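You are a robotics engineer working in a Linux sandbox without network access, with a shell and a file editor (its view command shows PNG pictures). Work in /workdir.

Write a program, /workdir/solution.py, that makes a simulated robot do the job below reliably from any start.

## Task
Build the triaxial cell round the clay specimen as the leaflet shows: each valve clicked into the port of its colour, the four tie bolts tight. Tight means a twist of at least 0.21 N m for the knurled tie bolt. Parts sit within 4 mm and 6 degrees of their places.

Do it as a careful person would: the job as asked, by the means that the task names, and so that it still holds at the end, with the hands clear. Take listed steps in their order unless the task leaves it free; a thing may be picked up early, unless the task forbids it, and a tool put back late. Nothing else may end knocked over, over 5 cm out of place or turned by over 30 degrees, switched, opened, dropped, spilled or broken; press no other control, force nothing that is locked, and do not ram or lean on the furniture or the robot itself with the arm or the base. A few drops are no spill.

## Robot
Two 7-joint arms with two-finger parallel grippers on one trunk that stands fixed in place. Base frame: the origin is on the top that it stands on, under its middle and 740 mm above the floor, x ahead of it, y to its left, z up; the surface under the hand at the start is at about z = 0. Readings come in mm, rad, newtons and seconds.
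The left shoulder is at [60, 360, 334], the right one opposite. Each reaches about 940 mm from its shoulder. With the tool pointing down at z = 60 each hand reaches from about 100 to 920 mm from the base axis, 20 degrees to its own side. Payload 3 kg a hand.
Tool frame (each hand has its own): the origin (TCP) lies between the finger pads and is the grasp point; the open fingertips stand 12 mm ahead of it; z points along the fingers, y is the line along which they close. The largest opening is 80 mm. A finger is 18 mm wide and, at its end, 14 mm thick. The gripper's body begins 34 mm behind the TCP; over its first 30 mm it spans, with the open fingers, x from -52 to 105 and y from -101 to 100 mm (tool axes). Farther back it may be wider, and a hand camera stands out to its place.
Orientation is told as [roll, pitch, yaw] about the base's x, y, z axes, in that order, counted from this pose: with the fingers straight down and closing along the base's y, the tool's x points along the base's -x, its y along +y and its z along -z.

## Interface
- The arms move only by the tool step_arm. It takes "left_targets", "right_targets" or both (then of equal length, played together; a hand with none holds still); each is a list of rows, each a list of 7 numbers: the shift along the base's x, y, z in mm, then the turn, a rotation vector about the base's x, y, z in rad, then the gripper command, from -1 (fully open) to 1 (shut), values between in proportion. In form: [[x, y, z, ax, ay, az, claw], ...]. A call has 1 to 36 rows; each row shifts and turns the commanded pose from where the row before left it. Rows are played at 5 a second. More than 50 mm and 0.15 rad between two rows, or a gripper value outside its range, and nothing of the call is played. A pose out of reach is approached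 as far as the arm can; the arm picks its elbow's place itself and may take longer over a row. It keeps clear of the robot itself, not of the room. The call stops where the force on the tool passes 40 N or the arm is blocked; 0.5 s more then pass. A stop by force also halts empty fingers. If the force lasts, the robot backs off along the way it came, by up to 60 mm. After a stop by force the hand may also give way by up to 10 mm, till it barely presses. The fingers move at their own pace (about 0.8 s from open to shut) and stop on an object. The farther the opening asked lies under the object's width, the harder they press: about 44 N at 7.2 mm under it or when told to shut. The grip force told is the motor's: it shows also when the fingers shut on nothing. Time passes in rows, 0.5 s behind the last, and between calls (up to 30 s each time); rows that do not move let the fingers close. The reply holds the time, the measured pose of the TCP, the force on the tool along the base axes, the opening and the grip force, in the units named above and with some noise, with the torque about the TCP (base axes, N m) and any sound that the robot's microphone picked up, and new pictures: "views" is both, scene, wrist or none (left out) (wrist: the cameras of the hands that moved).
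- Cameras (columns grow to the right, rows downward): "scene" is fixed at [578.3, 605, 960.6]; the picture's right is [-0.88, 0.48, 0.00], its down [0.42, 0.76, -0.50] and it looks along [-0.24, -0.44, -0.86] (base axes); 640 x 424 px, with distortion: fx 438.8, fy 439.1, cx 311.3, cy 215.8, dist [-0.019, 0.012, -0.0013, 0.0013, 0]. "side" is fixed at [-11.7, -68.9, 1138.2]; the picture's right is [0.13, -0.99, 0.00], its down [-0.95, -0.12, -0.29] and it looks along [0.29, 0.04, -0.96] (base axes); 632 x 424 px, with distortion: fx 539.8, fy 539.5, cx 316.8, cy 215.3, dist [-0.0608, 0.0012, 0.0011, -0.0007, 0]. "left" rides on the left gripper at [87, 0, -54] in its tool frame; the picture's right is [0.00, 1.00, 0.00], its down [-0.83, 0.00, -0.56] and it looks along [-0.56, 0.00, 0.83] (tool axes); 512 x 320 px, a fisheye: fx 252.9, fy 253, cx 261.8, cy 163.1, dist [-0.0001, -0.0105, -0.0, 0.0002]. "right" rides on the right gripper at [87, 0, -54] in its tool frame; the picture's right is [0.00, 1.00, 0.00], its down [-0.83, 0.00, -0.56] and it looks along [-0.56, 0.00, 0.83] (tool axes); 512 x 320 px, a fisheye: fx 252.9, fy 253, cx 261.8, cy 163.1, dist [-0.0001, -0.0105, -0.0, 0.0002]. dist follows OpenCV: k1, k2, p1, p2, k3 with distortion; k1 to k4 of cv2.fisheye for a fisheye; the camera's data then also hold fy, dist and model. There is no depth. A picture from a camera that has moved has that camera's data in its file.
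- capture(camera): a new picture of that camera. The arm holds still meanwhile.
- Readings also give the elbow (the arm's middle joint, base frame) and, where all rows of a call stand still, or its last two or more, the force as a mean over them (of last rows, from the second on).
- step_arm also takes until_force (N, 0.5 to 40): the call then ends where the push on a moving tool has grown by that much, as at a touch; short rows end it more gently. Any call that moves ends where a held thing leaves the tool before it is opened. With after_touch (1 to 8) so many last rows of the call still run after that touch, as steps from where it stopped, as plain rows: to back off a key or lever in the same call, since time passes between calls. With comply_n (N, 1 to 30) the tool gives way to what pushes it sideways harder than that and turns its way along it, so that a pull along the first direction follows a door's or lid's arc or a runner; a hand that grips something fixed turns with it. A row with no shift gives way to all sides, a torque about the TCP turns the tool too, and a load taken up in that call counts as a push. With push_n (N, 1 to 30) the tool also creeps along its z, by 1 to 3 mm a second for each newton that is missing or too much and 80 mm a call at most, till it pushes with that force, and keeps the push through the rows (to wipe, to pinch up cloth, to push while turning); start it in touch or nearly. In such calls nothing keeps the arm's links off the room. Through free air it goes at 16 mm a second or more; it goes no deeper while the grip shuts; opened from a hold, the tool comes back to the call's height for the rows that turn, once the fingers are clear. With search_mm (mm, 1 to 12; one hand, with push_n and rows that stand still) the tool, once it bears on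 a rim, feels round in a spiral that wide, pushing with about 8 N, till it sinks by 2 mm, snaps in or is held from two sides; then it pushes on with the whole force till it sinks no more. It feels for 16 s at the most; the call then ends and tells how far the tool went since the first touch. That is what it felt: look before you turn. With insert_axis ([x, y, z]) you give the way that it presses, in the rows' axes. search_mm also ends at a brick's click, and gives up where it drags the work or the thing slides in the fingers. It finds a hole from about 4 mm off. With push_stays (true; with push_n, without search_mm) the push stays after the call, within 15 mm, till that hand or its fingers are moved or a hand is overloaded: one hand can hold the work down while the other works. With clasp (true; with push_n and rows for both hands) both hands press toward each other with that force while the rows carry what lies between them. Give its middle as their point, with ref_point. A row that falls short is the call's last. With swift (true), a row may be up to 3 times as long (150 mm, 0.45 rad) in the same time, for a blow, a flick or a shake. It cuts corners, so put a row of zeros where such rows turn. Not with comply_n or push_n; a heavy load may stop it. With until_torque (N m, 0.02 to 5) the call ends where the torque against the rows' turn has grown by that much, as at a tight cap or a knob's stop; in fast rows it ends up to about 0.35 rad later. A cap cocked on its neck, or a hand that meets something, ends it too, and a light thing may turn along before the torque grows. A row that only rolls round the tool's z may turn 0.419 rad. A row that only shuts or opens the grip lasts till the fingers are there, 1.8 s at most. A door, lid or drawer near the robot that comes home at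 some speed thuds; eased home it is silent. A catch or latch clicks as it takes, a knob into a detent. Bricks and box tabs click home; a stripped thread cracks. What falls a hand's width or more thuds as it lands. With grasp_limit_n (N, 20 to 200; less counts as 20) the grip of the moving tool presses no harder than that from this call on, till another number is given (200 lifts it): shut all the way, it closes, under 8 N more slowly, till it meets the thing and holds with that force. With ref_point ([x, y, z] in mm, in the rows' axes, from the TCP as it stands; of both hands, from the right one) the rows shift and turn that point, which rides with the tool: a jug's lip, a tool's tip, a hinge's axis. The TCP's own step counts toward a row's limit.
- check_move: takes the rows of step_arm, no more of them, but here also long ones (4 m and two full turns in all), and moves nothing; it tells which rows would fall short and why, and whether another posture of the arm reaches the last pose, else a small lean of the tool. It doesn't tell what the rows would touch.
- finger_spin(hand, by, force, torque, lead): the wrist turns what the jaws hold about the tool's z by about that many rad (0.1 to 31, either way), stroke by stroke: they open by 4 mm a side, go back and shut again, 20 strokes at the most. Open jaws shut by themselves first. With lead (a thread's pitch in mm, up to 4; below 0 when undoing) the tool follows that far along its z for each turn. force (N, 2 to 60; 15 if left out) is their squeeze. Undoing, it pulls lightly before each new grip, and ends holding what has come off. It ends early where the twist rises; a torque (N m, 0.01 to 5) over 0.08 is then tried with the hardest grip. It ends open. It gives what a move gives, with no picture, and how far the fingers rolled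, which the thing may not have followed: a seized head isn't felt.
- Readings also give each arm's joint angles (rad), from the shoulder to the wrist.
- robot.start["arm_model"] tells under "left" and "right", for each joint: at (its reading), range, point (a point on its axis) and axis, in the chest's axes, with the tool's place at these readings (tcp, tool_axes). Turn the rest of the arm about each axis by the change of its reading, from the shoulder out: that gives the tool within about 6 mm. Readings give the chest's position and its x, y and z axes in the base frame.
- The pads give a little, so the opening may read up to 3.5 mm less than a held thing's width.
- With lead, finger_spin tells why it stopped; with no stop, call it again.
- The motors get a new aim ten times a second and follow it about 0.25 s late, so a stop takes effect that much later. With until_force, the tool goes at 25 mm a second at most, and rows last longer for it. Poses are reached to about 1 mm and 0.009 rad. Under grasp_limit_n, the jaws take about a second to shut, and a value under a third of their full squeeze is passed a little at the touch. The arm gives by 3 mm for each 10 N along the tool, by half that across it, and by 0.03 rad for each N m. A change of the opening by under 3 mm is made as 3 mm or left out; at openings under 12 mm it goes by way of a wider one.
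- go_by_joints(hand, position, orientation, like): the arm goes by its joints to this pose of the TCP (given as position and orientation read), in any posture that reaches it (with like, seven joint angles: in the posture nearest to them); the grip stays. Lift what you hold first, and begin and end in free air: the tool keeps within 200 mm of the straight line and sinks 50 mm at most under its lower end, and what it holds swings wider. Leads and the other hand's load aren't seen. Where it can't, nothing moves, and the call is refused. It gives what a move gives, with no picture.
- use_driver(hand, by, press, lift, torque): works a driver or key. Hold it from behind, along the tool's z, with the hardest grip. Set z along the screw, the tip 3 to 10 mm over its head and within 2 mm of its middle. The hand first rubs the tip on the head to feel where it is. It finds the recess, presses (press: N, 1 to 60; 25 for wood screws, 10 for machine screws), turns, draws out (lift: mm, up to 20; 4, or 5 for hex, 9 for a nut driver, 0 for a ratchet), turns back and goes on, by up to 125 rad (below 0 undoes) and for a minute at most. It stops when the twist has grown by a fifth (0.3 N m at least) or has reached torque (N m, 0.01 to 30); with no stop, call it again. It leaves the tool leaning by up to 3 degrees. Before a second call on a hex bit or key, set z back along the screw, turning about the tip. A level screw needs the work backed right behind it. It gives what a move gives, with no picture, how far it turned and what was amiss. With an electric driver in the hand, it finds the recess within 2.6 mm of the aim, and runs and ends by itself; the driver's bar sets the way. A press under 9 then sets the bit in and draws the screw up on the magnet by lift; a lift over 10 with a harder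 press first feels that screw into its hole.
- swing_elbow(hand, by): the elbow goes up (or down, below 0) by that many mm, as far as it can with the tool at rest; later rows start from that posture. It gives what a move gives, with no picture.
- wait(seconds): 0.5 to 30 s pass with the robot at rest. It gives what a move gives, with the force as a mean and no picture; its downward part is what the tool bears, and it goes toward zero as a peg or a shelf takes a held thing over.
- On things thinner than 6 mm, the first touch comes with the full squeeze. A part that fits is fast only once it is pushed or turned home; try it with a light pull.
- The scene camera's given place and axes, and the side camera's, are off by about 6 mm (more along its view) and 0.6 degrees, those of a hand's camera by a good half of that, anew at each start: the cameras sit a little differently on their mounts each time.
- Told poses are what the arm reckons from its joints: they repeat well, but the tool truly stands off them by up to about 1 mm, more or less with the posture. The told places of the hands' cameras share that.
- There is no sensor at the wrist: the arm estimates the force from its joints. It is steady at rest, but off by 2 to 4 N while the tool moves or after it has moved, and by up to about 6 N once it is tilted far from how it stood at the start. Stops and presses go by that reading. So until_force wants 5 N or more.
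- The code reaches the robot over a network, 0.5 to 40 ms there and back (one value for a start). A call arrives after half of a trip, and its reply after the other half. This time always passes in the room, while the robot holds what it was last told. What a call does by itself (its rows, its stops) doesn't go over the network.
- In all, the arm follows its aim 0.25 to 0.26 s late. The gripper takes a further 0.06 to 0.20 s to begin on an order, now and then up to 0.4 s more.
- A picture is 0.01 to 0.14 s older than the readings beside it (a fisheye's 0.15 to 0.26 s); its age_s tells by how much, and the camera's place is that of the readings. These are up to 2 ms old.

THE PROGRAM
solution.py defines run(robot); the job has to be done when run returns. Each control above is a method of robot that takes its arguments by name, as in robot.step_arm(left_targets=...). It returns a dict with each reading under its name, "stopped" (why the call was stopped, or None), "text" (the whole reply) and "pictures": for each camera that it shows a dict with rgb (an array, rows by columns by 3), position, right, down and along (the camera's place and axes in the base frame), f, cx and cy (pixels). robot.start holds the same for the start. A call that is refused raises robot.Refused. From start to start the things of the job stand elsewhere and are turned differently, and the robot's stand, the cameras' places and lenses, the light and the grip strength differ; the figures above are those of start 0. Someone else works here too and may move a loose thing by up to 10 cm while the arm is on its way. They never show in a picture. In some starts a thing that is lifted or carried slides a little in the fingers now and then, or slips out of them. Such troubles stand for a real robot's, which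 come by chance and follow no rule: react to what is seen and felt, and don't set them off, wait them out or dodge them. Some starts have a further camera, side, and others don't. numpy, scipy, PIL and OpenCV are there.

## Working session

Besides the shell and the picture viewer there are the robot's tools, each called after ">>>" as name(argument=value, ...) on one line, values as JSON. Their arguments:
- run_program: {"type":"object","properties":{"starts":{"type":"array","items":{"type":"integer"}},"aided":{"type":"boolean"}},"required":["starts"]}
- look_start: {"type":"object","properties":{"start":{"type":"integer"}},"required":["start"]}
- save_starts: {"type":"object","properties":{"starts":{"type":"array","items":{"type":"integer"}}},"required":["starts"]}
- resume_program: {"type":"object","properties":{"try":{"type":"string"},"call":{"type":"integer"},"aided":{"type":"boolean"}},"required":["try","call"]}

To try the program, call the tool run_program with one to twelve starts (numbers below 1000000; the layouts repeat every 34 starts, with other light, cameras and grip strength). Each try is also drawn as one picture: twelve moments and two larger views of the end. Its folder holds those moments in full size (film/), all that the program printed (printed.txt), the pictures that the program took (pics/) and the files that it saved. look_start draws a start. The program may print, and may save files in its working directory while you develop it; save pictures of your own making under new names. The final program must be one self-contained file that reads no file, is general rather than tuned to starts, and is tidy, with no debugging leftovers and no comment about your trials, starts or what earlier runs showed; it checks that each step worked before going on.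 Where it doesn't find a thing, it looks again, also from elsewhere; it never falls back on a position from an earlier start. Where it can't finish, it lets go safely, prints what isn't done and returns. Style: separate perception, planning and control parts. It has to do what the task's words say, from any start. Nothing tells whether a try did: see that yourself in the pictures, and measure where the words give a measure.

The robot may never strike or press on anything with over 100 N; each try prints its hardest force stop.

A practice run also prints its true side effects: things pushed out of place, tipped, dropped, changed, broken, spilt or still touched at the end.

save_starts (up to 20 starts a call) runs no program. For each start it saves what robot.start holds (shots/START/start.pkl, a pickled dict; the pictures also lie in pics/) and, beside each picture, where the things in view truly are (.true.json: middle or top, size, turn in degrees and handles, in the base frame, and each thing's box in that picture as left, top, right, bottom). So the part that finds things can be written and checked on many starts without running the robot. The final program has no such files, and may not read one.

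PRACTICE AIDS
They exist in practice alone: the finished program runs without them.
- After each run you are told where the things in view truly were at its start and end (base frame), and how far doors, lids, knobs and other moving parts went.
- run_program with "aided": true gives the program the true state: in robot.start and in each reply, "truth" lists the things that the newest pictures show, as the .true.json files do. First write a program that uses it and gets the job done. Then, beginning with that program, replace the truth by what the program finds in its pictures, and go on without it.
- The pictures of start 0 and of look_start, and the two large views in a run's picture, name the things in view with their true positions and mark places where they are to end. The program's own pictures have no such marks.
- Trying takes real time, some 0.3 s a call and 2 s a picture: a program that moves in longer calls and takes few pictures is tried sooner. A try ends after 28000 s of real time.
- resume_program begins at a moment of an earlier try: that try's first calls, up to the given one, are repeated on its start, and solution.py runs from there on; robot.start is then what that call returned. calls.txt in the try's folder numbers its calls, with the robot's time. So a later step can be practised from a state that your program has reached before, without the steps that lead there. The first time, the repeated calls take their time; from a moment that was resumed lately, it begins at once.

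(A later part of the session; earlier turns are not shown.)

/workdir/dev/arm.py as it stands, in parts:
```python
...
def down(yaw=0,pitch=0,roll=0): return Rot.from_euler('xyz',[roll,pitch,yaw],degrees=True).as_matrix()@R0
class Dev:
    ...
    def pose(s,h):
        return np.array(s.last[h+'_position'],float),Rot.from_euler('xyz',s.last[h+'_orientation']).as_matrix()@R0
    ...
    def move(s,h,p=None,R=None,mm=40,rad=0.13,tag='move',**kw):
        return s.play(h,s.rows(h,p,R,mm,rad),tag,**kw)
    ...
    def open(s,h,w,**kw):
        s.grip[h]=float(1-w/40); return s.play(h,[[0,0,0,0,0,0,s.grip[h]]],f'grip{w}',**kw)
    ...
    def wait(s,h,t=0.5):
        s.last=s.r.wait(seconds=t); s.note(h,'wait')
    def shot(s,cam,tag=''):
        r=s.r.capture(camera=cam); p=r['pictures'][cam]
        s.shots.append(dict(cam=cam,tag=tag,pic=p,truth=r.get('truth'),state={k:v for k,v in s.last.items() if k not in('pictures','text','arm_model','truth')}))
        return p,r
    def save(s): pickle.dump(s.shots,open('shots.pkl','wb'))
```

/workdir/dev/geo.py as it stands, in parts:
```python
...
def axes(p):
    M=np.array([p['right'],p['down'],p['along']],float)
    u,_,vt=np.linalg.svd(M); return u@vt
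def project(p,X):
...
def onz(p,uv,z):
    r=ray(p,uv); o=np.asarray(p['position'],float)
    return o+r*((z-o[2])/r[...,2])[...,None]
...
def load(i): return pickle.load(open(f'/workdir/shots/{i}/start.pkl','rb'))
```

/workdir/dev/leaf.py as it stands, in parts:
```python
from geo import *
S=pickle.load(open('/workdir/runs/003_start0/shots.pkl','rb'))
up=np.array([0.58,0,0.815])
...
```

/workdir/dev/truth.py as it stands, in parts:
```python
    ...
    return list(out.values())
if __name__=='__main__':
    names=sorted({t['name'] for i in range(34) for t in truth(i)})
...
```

View /workdir/tmp/leaf.png

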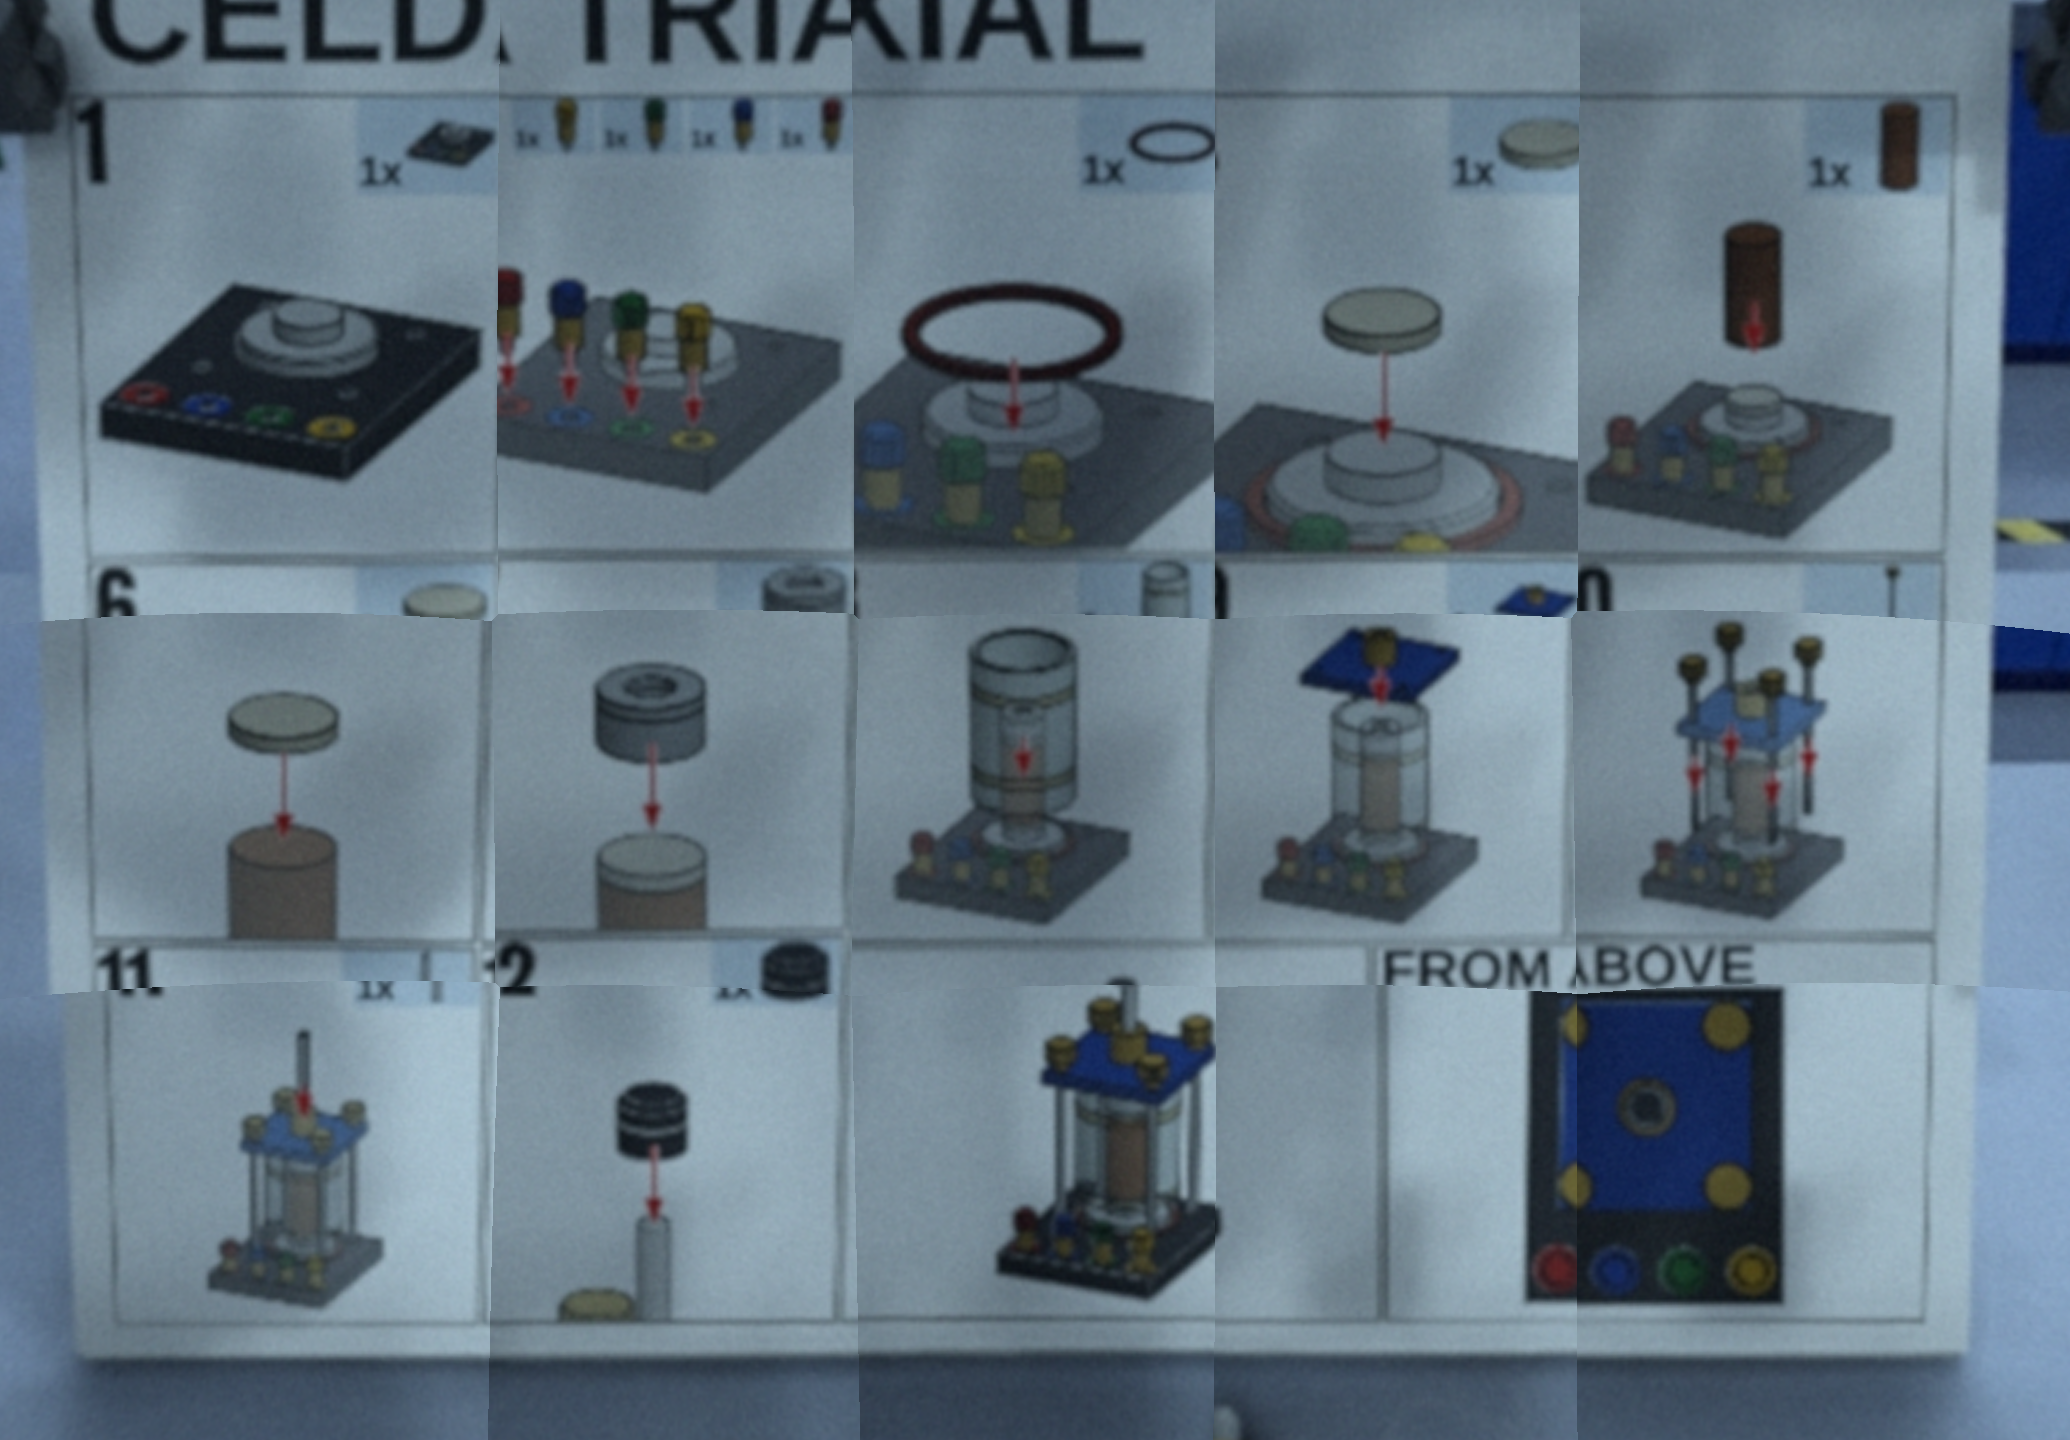

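View /workdir/runs/003_start0/film.png

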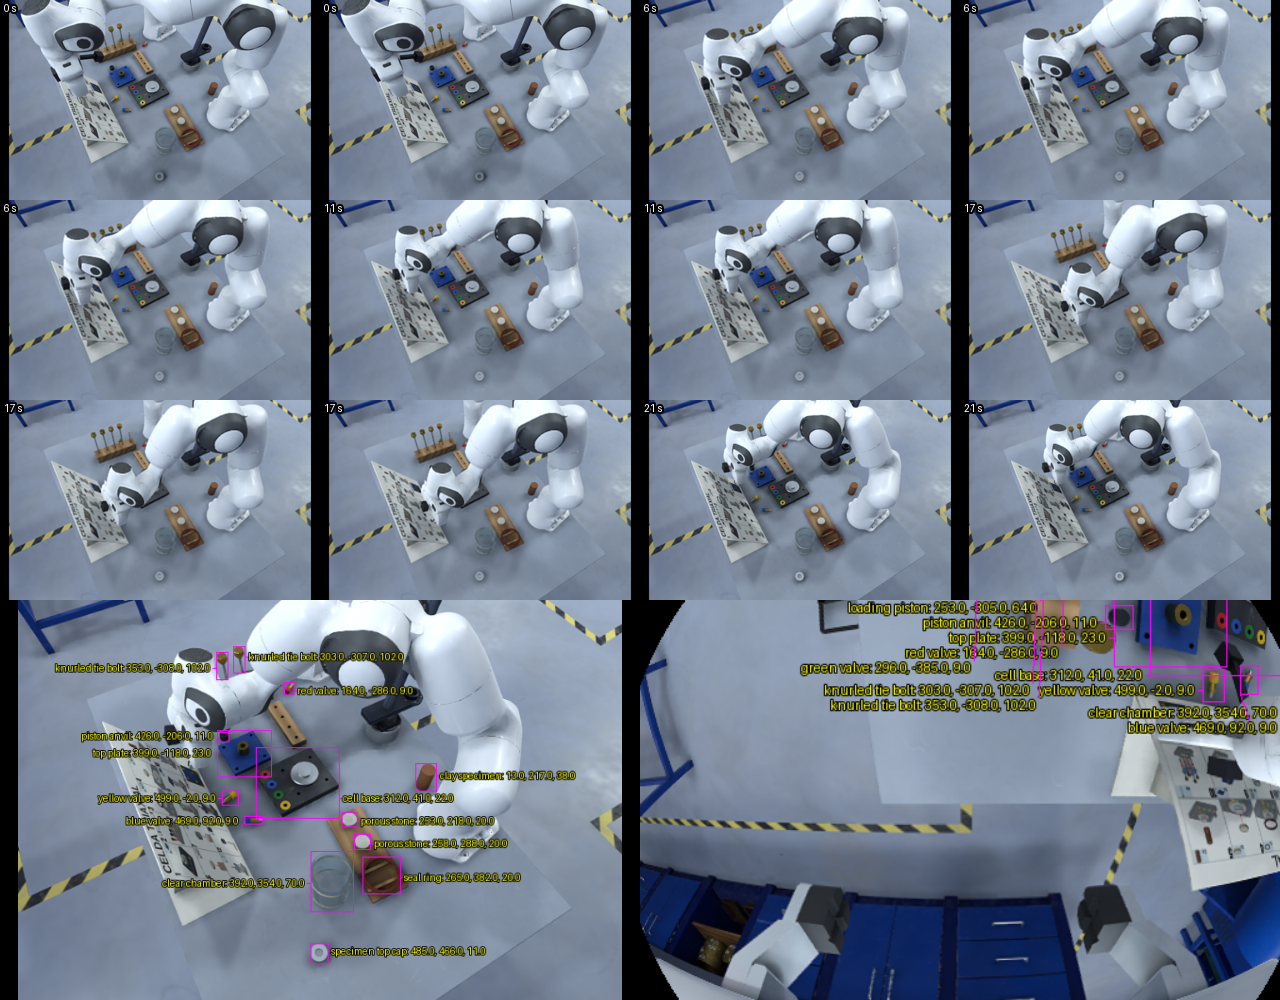

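```bash
cd /workdir/dev; python3 -c "
from geo import *
for i in range(34):
    P=load(i)['pictures']; o=[]
    for c in ('left','right'):
        g=cv2.cvtColor(P[c]['rgb'],cv2.COLOR_RGB2GRAY).astype(np.float32)
        a=cv2.GaussianBlur(g,(0,0),0.7); b=cv2.GaussianBlur(g,(0,0),2.0)
        ga=np.hypot(cv2.Sobel(a,5,1,0),cv2.Sobel(a,5,0,1)); gb=np.hypot(cv2.Sobel(b,5,1,0),cv2.Sobel(b,5,0,1))
        o+= [round(float(np.percentile(ga,99.7)/np.percentile(gb,99.7)),2), round(float(np.median(np.abs(g-a))),2), P[c]['rgb'].reshape(-1,3).mean(0).round().astype(int).tolist(),P[c]['f'],P[c]['rgb'].shape[:2]]
    print(i,*o)
"; python3 -c "
from PIL import Image; print(Image.open('/workdir/runs/003_start0/film/05_11s.png').size)"
```

```text
0 1.7 0.77 [97, 119, 147] 252.9 (320, 512) 1.96 0.57 [91, 103, 123] 252.9 (320, 512)
1 1.92 0.46 [101, 111, 129] 252.9 (320, 512) 1.8 0.97 [114, 123, 137] 252.9 (320, 512)
2 1.99 1.05 [107, 117, 128] 252.9 (320, 512) 1.88 0.8 [126, 137, 159] 252.9 (320, 512)
3 1.64 0.81 [115, 123, 135] 252.9 (320, 512) 2.06 0.72 [105, 113, 117] 252.9 (320, 512)
4 1.88 0.97 [90, 99, 116] 252.9 (320, 512) 1.88 0.38 [91, 102, 121] 252.9 (320, 512)
5 1.62 0.61 [126, 138, 155] 252.9 (320, 512) 2.08 0.56 [116, 127, 145] 252.9 (320, 512)
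6 1.67 0.73 [120, 119, 125] 252.9 (320, 512) 1.76 0.64 [100, 107, 120] 252.9 (320, 512)
7 1.59 0.49 [88, 87, 93] 252.9 (320, 512) 1.77 0.39 [99, 105, 122] 252.9 (320, 512)
8 1.99 0.58 [109, 122, 140] 252.9 (320, 512) 1.94 0.94 [121, 131, 153] 252.9 (320, 512)
9 2.05 0.9 [94, 100, 114] 252.9 (320, 512) 1.89 0.94 [104, 111, 126] 252.9 (320, 512)
10 1.8 0.46 [132, 132, 143] 252.9 (320, 512) 2.07 0.66 [139, 143, 162] 252.9 (320, 512)
11 2.07 0.92 [89, 98, 116] 252.9 (320, 512) 2.03 0.74 [92, 104, 131] 252.9 (320, 512)
12 2.09 0.54 [121, 136, 157] 252.9 (320, 512) 1.93 0.77 [108, 123, 146] 252.9 (320, 512)
13 2.07 0.64 [116, 138, 162] 252.9 (320, 512) 2.08 0.47 [118, 134, 155] 252.9 (320, 512)
14 1.9 0.52 [94, 101, 111] 252.9 (320, 512) 1.59 0.53 [116, 127, 145] 252.9 (320, 512)
15 1.85 0.46 [107, 113, 124] 252.9 (320, 512) 1.78 0.53 [118, 123, 135] 252.9 (320, 512)
16 2.04 0.6 [116, 126, 144] 252.9 (320, 512) 1.95 0.39 [113, 129, 152] 252.9 (320, 512)
17 1.74 0.54 [100, 129, 169] 252.9 (320, 512) 1.77 0.51 [120, 136, 169] 252.9 (320, 512)
18 2.14 0.67 [96, 105, 123] 252.9 (320, 512) 1.9 0.82 [97, 107, 126] 252.9 (320, 512)
19 1.91 1.12 [100, 106, 117] 252.9 (320, 512) 1.81 0.61 [100, 109, 125] 252.9 (320, 512)
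20 2.31 0.54 [111, 120, 137] 252.9 (320, 512) 2.04 0.85 [106, 115, 128] 252.9 (320, 512)
21 2.12 0.62 [106, 111, 121] 252.9 (320, 512) 1.84 1.09 [104, 107, 122] 252.9 (320, 512)
22 2.07 1.11 [122, 127, 142] 252.9 (320, 512) 2.04 0.56 [122, 131, 152] 252.9 (320, 512)
23 1.75 0.84 [97, 106, 119] 252.9 (320, 512) 1.96 0.79 [99, 109, 123] 252.9 (320, 512)
24 1.88 0.44 [113, 124, 144] 252.9 (320, 512) 1.73 0.56 [106, 113, 131] 252.9 (320, 512)
25 2.01 0.92 [116, 125, 136] 252.9 (320, 512) 1.85 0.44 [105, 127, 148] 252.9 (320, 512)
26 2.02 0.48 [108, 119, 138] 252.9 (320, 512) 1.67 1.0 [104, 114, 135] 252.9 (320, 512)
27 1.99 1.16 [103, 121, 144] 252.9 (320, 512) 1.92 1.12 [100, 114, 132] 252.9 (320, 512)
28 1.84 1.06 [120, 127, 144] 252.9 (320, 512) 1.93 0.73 [113, 120, 141] 252.9 (320, 512)
29 2.02 0.9 [99, 106, 119] 252.9 (320, 512) 1.61 0.9 [87, 93, 106] 252.9 (320, 512)
30 2.26 0.94 [125, 134, 159] 252.9 (320, 512) 2.02 0.47 [117, 125, 145] 252.9 (320, 512)
31 1.9 0.53 [104, 111, 125] 252.9 (320, 512) 1.99 0.99 [113, 123, 143] 252.9 (320, 512)
32 1.67 0.51 [110, 116, 128] 252.9 (320, 512) 1.78 0.44 [97, 107, 121] 252.9 (320, 512)
33 1.87 0.61 [131, 138, 148] 252.9 (320, 512) 1.85 0.71 [118, 135, 157] 252.9 (320, 512)
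(640, 400)
```

```bash
cd /workdir; cat >> dev/arm.py <<'E'
CAM=np.array([87,0,-54.]); ALONG=np.array([-0.563,0,0.8265])
def viewpose(target,dist,yaw=0,tilt=34.26):
    R=down(yaw,34.26-tilt)
    c=np.asarray(target,float)-R@ALONG*dist
    return c-R@CAM,R
def look(d,h,target,dist,yaw=0,tilt=34.26,tag='',safe=None):
    p,R=viewpose(target,dist,yaw,tilt)
    if safe:
        q=d.pose(h)[0]; d.move(h,[q[0],q[1],max(safe,q[2])],tag='up'); d.move(h,[p[0],p[1],max(safe,p[2])],R,tag='over')
    d.move(h,p,R,tag=tag); d.wait(h); return d.shot(h,tag)[0]
E
cat > solution.py <<'E'
import sys,os; sys.path.insert(0,'/workdir/dev')
import numpy as np
from arm import *
Dev.note=lambda s,h,tag='': print(tag,s.last['stopped']) if s.last['stopped'] else None
def run(robot):
    d=Dev(robot); h='left'
    look(d,h,[310,121,22],230,0,0,'base_top',safe=260)
    look(d,h,[250,121,22],150,0,0,'ports_top')
    look(d,h,[310,121,22],180,0,34,'base_34')
    look(d,h,[310,121,22],200,-40,60,'base_60')
    look(d,h,[176,61,9],130,-60,30,'valve')
    look(d,h,[273,468,20],170,0,0,'ring_top',safe=240)
    look(d,h,[273,468,20],160,20,34,'ring_34')
    look(d,h,[320,350,20],150,20,45,'stones')
    look(d,h,[448,303,11],130,0,34,'cap',safe=200)
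    look(d,h,[487,404,100],230,0,34,'chamber',safe=260)
    look(d,h,[487,404,140],170,0,0,'chamber_top')
    look(d,h,[163,208,50],170,-60,34,'spec',safe=260)
    d.move(h,[350,400,350],down())
    h='right'
    look(d,h,[373,-62,20],180,0,0,'plate_top',safe=300)
    look(d,h,[373,-62,20],180,30,55,'plate_55')
    look(d,h,[488,-93,9],125,0,20,'yvalve')
    look(d,h,[423,-348,11],130,0,34,'anvil',safe=300)
    look(d,h,[294,-254,170],170,0,34,'bolts',safe=300)
    look(d,h,[244,-255,90],200,0,55,'piston')
    d.save()
E
cat > dev/sheet.py <<'E'
import sys,pickle,numpy as np,cv2,glob
def lastrun(pat='*'): return sorted(glob.glob('/workdir/runs/'+pat))[-1]
def sheet(ims,cols=3,path='/workdir/tmp/sheet.jpg',sc=1.0,tags=None):
    out=[]
    H=max(i.shape[0] for i in ims); W=max(i.shape[1] for i in ims)
    for k,im in enumerate(ims):
        b=np.zeros((H,W,3),np.uint8); b[:im.shape[0],:im.shape[1]]=im if im.ndim==3 else im[...,None]
        b=cv2.resize(b,None,fx=sc,fy=sc,interpolation=cv2.INTER_CUBIC if sc>1 else cv2.INTER_AREA)
        if tags: cv2.putText(b,str(tags[k]),(4,16),0,0.55,(0,255,255),1,cv2.LINE_AA)
        out.append(b)
    while len(out)%cols: out.append(np.zeros_like(out[0]))
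    cv2.imwrite(path,np.vstack([np.hstack(out[i:i+cols]) for i in range(0,len(out),cols)]),[1,92])
if __name__=='__main__':
    S=pickle.load(open(lastrun(sys.argv[1]+'*')+'/shots.pkl','rb'))
    idx=eval(sys.argv[2]) if len(sys.argv)>2 else range(len(S))
    sheet([S[i]['pic']['rgb'][:,:,::-1] for i in idx],int(sys.argv[3]) if len(sys.argv)>3 else 3,sc=float(sys.argv[4]) if len(sys.argv)>4 else 1,tags=[f"{i} {S[i]['tag']}" for i in idx])
E
```

```text
(no output)
```

>>> run_program(starts=[13])

```text
start 13: the program ran to its end; ended at 75 s after 71 calls; force stops 2, the hardest at 117 N; side effects: none; picture: runs/004_start13/film.png
truly, at the start (base frame, mm): cell base middle [310.0, 121.0, 22.0], turned -94.0 degrees; porous stone middle [311.0, 381.0, 20.0], turned -66.0 degrees; porous stone middle [340.0, 317.0, 20.0], turned -66.0 degrees; clay specimen middle [163.0, 208.0, 38.0], turned 99.0 degrees; specimen top cap middle [448.0, 303.0, 11.0], turned -99.0 degrees; seal ring middle [273.0, 468.0, 20.0], turned -66.0 degrees; clear chamber middle [487.0, 404.0, 70.0], turned 73.0 degrees; top plate middle [373.0, -62.0, 23.0], turned -26.0 degrees; loading piston middle [244.0, -255.0, 64.0], turned -89.0 degrees; piston anvil middle [423.0, -348.0, 11.0], turned -126.0 degrees; red valve middle [262.0, -326.0, 9.0], turned -33.0 degrees; blue valve middle [176.0, 61.0, 9.0], turned 175.0 degrees; green valve middle [463.0, -186.0, 9.0], turned 9.0 degrees; yellow valve middle [488.0, -93.0, 9.0], turned -45.0 degrees; knurled tie bolt middle [294.0, -254.0, 102.0], turned -89.0 degrees; knurled tie bolt middle [344.0, -253.0, 102.0], turned -89.0 degrees
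truly, at the end (base frame, mm): cell base middle [310.0, 121.0, 22.0], turned -94.0 degrees; porous stone middle [311.0, 381.0, 20.0], turned -66.0 degrees; porous stone middle [340.0, 317.0, 20.0], turned -66.0 degrees; clay specimen middle [163.0, 208.0, 38.0], turned 99.0 degrees; specimen top cap middle [448.0, 303.0, 11.0], turned -99.0 degrees; seal ring middle [273.0, 468.0, 20.0], turned -66.0 degrees; clear chamber middle [492.0, 412.0, 70.0], turned 73.0 degrees; top plate middle [373.0, -62.0, 23.0], turned -26.0 degrees; loading piston middle [244.0, -255.0, 64.0], turned -89.0 degrees; piston anvil middle [423.0, -348.0, 11.0], turned -126.0 degrees; red valve middle [262.0, -326.0, 9.0], turned -33.0 degrees; blue valve middle [176.0, 61.0, 9.0], turned 175.0 degrees; green valve middle [463.0, -186.0, 9.0], turned 9.0 degrees; yellow valve middle [488.0, -93.0, 9.0], turned -45.0 degrees; knurled tie bolt middle [294.0, -254.0, 102.0], turned -89.0 degrees; knurled tie bolt middle [344.0, -253.0, 102.0], turned -89.0 degrees
cap stopped in row 4 (left hand): the force on the tool passed its limit at 117 N (the readings are from after the stop); the commanded pose is now the measured one
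anvil stopped in row 5 (right hand): the force on the tool passed its limit at 70 N (the readings are from after the stop); the commanded pose is now the measured one
```

```bash
cd /workdir/dev; python3 sheet.py 004 "range(0,9)" 3 1.25; cp ../tmp/sheet.jpg ../tmp/s1.jpg;  python3 sheet.py 004 "range(9,18)" 3 1.25
```

```text
(no output)
```

View /workdir/tmp/s1.jpg

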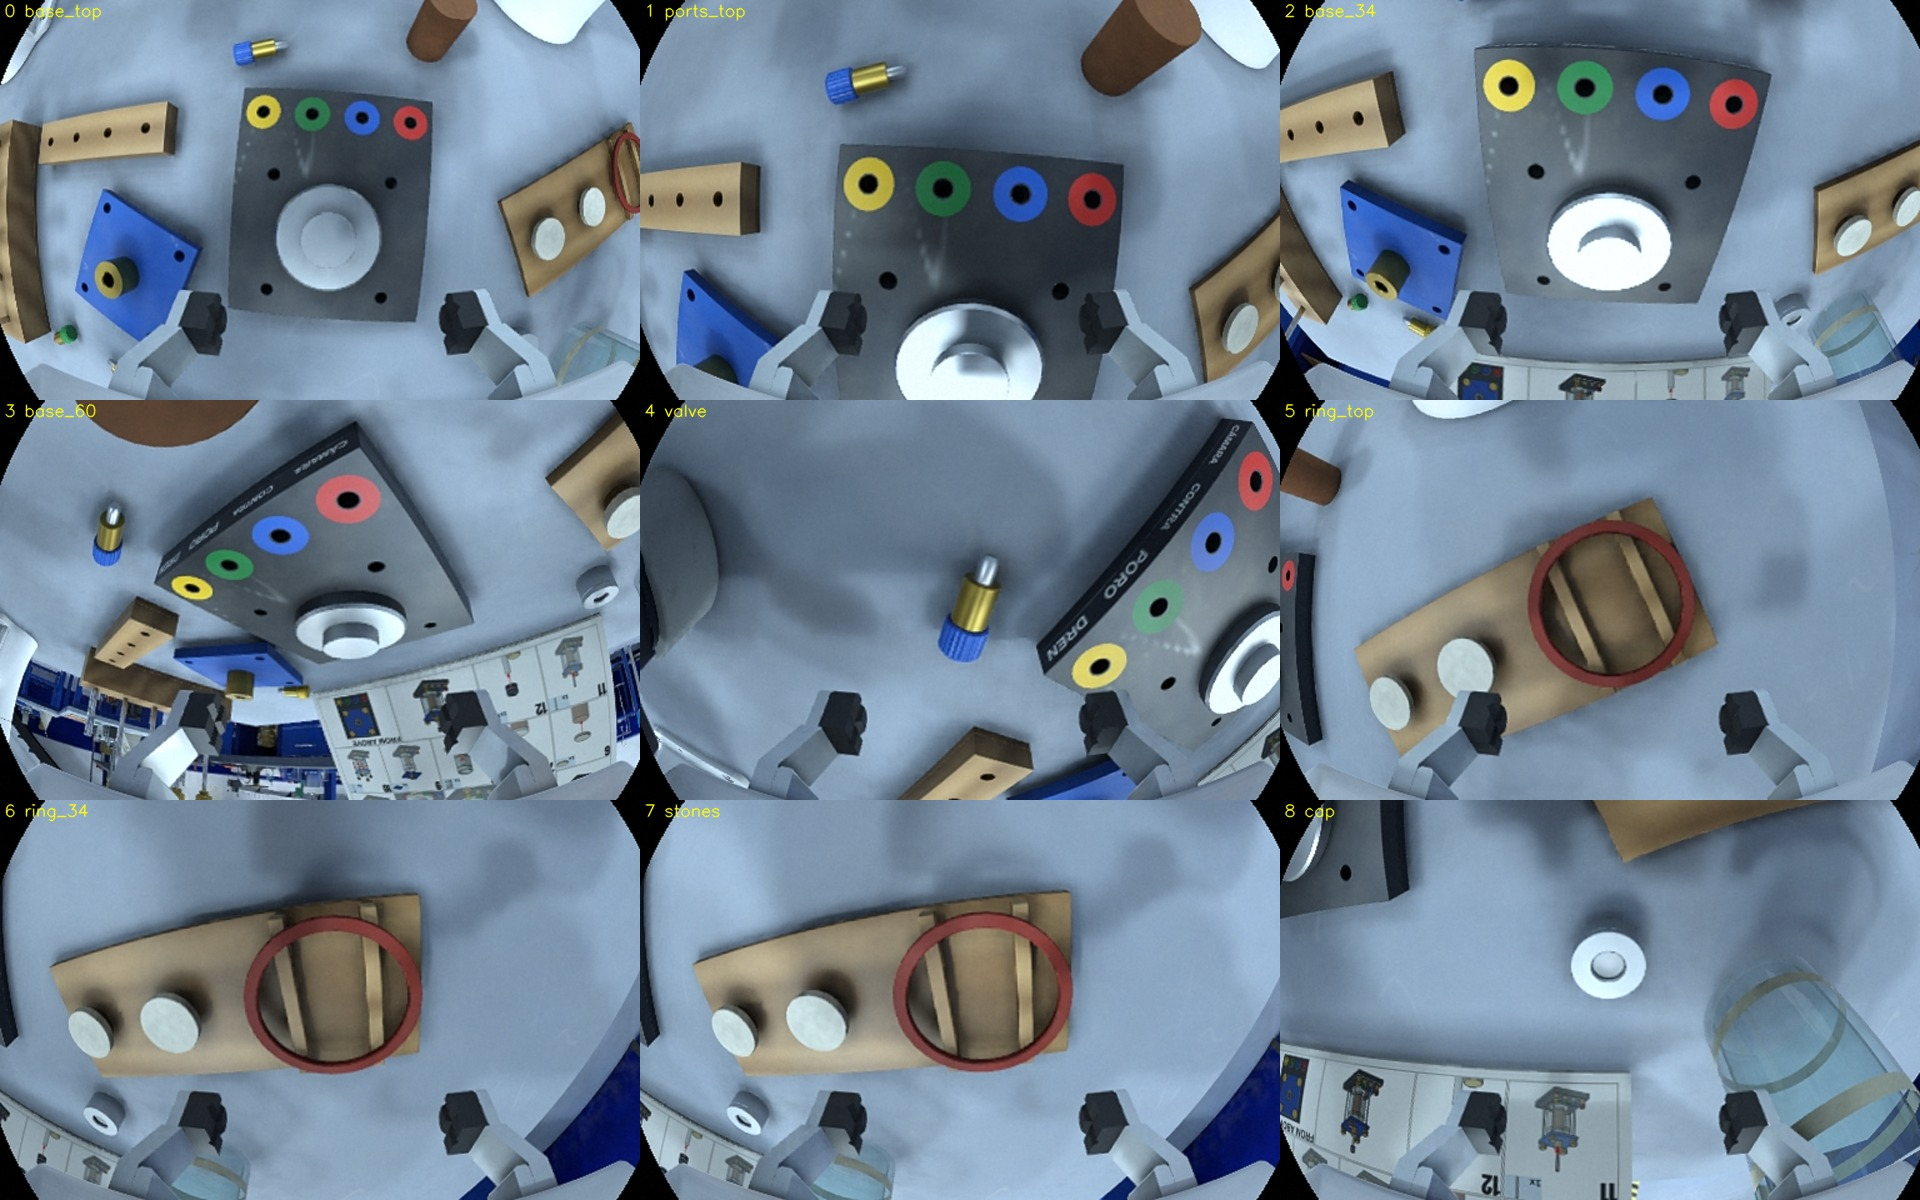

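View /workdir/tmp/sheet.jpg

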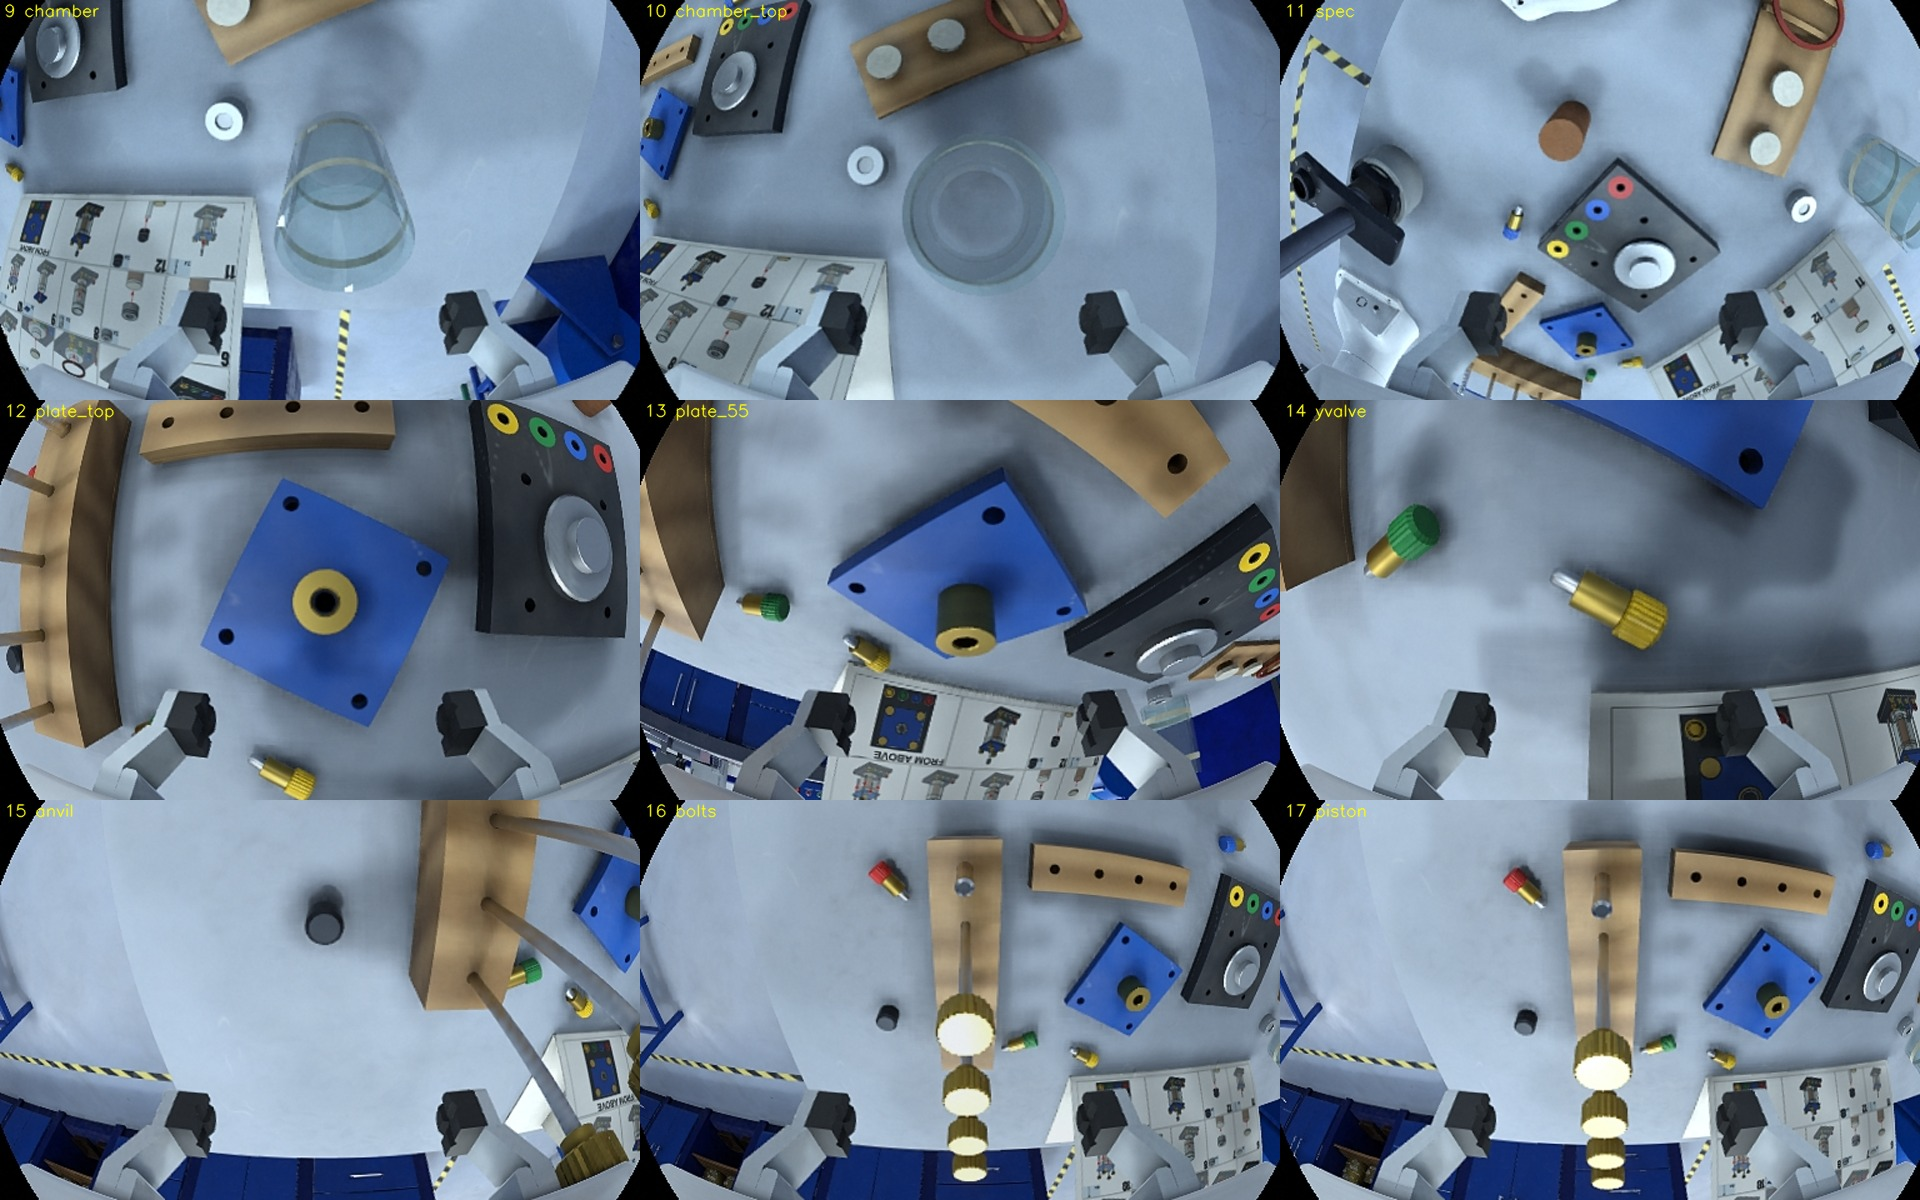

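```bash
cd /workdir/dev; cat > meas1.py <<'E'
from geo import *
from sheet import *
from scipy.optimize import least_squares
np.set_printoptions(precision=2,suppress=True,linewidth=150)
S=pickle.load(open('/workdir/runs/004_start13/shots.pkl','rb'))
for i in (6,7,16,17): print(S[i]['tag'],{k:v for k,v in S[i]['state'].items() if k.startswith(S[i]['cam']) and ('pos' in k or 'joint' in k or 'ori' in k)})
# dark hole centroids
def hole(p,X,r=8):
    X=np.array(X,float)
    for it in range(3):
        g=np.arange(-r,r+.01,0.2); U,V=np.meshgrid(g,g)
        P=np.stack([X[0]+U,X[1]+V,0*U+X[2]],-1); uv=project(p,P).astype(np.float32)
        im=cv2.remap(p['rgb'].max(2).astype(np.float32),uv[...,0],uv[...,1],cv2.INTER_CUBIC)
        lo=im.min(); hi=np.median(im[np.hypot(U,V)>r-1]); m=(im<(lo+hi)/2)&(np.hypot(U,V)<r)
        X[:2]+=[U[m].mean(),V[m].mean()]
    return project(p,X),np.sqrt(m.sum()*.04/np.pi)
px=np.array([[263,111],[312,114],[362,118],[410,123],[274,174],[391,183],[266,289],[381,298]])/1.25
X0=onz(S[0]['pic'],px,21)
obs=[]
for i in range(5):
    for k in range(8):
        p=S[i]['pic']; uv=project(p,X0[k])
        if not(10<uv[0]<500 and 10<uv[1]<245): continue
        if i==3 and k==6: continue
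        u,r=hole(p,X0[k],9); obs.append((i,k,u,r))
def cam(p,c):
    A=axes(p); q=dict(p); B=Rot.from_rotvec(c[3:]*1e-3).as_matrix()@A
    q['position']=np.array(p['position'])+c[:3]@A; q['right'],q['down'],q['along']=B; return q
def res(x):
    X=x[6:].reshape(8,3)
    return np.r_[np.concatenate([project(cam(S[i]['pic'],x[:6]),X[k])-u for i,k,u,r in obs]),x[:3]*0.03,x[3:6]*0.02]
r=least_squares(res,np.r_[np.zeros(6),X0.ravel()],loss='soft_l1',f_scale=0.5)
print(r.x[:6]); X=r.x[6:].reshape(8,3); print(X); print(np.round(r.fun,1))
c=X[4:,:2].mean(0); a=X[0,:2]-X[3,:2]; a/=np.linalg.norm(a); b=np.array([-a[1],a[0]])
print(c,np.degrees(np.arctan2(a[1],a[0]))); print(np.c_[(X[:,:2]-c)@a,(X[:,:2]-c)@b])
print([(k,round(r,1)) for i,k,u,r in obs])
for s in S[:12]: s['pic']=cam(s['pic'],r.x[:6])
pickle.dump(S,open('/workdir/tmp/S13.pkl','wb'))
E
python3 meas1.py
```

```text
ring_34 {'left_position': [277.0, 467.2, 98.8], 'left_orientation': [0.017, 0.086, 0.298], 'left_joint angles': [-1.447, -1.168, 1.593, 3.032, 1.459, 1.197, -0.997]}
stones {'left_position': [279.7, 462.6, 97.9], 'left_orientation': [0.018, 0.077, 0.3], 'left_joint angles': [-1.408, -1.417, 1.662, 3.032, 1.569, 1.436, -0.99]}
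bolts {'right_position': [285.9, -254.1, 256.4], 'right_orientation': [-0.002, 0.003, 0.005], 'right_joint angles': [0.037, -1.037, 0.468, 3.032, 0.44, 1.14, 0.087]}
piston {'right_position': [268.4, -253.2, 245.0], 'right_orientation': [0.004, -0.053, 0.006], 'right_joint angles': [-0.473, -1.724, 1.028, 3.035, 1.068, 1.731, -0.382]}
[-2.08 -0.75 -4.13  1.38 -0.02  2.45]
[[238.77  69.32  22.96]
 [241.48 107.21  22.89]
 [244.22 145.13  22.96]
 [246.96 183.09  22.98]
 [287.63  78.86  22.71]
 [293.92 166.63  22.65]
 [375.21  72.43  22.82]
 [381.96 160.32  22.33]]
[-0.  -0.1  0.  -0.   0.1  0.   0.1  0.  -0.  -0.1  0.2 -0.  -0.  -0.   0.   0.1 -0.2  0.1 -0.1  0.1 -0.1 -0.  -0.2 -0.  -0.1  0.1 -0.1  0.   0.
 -0.1  0.1 -0.1  0.1 -0.   0.1 -0.1  0.1  0.   0.  -0.1  0.  -0.   0.1 -0.2  0.   0.  -0.   0.  -0.   0.   0.1  0.1 -0.   0.2 -0.   0.  -0.1  0.1
  0.1 -0.1  0.   0.  -0.  -0.  -0.1 -0.  -0.1 -0.1 -0.1 -0.  -0.1  0.  -0.   0. ]
[334.68 119.56] -94.1178244434565
[[ 56.99 -92.06]
 [ 19.02 -92.08]
 [-19.01 -92.06]
 [-57.06 -92.06]
 [ 43.97 -44.  ]
 [-44.02 -44.04]
 [ 44.1   43.81]
 [-44.05  44.23]]
[(0, np.float64(4.9)), (1, np.float64(4.7)), (2, np.float64(4.8)), (3, np.float64(4.8)), (4, np.float64(4.4)), (5, np.float64(4.3)), (6, np.float64(4.4)), (7, np.float64(4.4)), (0, np.float64(5.0)), (1, np.float64(4.8)), (2, np.float64(4.9)), (3, np.float64(4.9)), (4, np.float64(4.6)), (5, np.float64(4.4)), (0, np.float64(5.0)), (1, np.float64(4.8)), (2, np.float64(4.9)), (3, np.float64(4.9)), (4, np.float64(4.6)), (5, np.float64(4.5)), (6, np.float64(4.5)), (7, np.float64(4.5)), (0, np.float64(4.8)), (1, np.float64(4.7)), (2, np.float64(4.9)), (3, np.float64(4.9)), (4, np.float64(4.0)), (5, np.float64(4.6)), (7, np.float64(4.2)), (0, np.float64(4.8)), (1, np.float64(4.6)), (2, np.float64(4.8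)), (3, np.float64(4.8)), (4, np.float64(4.5))]
```

```bash
cd /workdir/dev; cat >> sheet.py <<'E'
def planeview(p,c,ex,ey,half,sc=5,grid=10):
    from geo import project
    g=np.arange(-half,half,1/sc); U,V=np.meshgrid(g,-g)
    P=np.asarray(c,float)+U[...,None]*np.asarray(ex,float)+V[...,None]*np.asarray(ey,float); uv=project(p,P).astype(np.float32)
    im=cv2.remap(np.ascontiguousarray(p['rgb'][:,:,::-1]),uv[...,0],uv[...,1],cv2.INTER_CUBIC)
    if grid:
        for a in np.arange(-(half//grid)*grid,half,grid):
            for b in np.arange(-(half//grid)*grid,half,grid):
                cv2.circle(im,(int(round((a+half)*sc)),int(round((half-b)*sc))),2 if (a==0 or b==0) else 1,(255,0,255),-1)
    return im
def circles(p,c,spec,sc=4,half=70,axis=(0,0,1)):
    from geo import project
    axis=np.array(axis,float); e1=np.cross(axis,[0.3,0.2,0.1] if abs(axis[2])>.9 else [0,0,1]); e1/=np.linalg.norm(e1); e2=np.cross(axis,e1)
    u0=project(p,np.array(c,float)+axis*np.mean([z for r,z in spec]))
    M=np.array([[sc,0,sc*(half-u0[0])],[0,sc,sc*(half-u0[1])]])
    im=cv2.warpAffine(np.ascontiguousarray(p['rgb'][:,:,::-1]),M,(2*half*sc,2*half*sc),flags=cv2.INTER_CUBIC)
    t=np.linspace(0,2*np.pi,48,endpoint=False)
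    for r,z in spec:
        for u in project(p,np.array(c,float)+axis*z+r*(np.cos(t)[:,None]*e1+np.sin(t)[:,None]*e2)):
            q=M@[*u,1]; cv2.circle(im,(int(q[0]*16),int(q[1]*16)),14,(255,0,255),-1,cv2.LINE_AA,4)
    return im
E
cat > meas2.py <<'E'
from geo import *
from sheet import *
S=pickle.load(open('/workdir/tmp/S13.pkl','rb')); P=[s['pic'] for s in S]
c=[334.7,119.6,0.8]
sp=[(40,22),(40,30),(37,33),(19,33),(19,44)]
ims=[circles(P[0],c,sp,5,55),circles(P[2],c,sp,5,55),circles(P[3],c,sp,5,55)]
a=np.radians(175-90); ax=np.array([np.cos(a),np.sin(a),0]); ay=np.array([-ax[1],ax[0],0])
ims.append(planeview(P[1],[176,61,9],ax,ay,27.5,10,5))
ims.append(planeview(P[4],[176,61,9],ax,ay,27.5,10,5))
ims.append(planeview(P[5],[273,468,23],[1,0,0],[0,1,0],55,5,10))
sheet(ims,3)
E
python3 meas2.py
```

```text
(no output)
```

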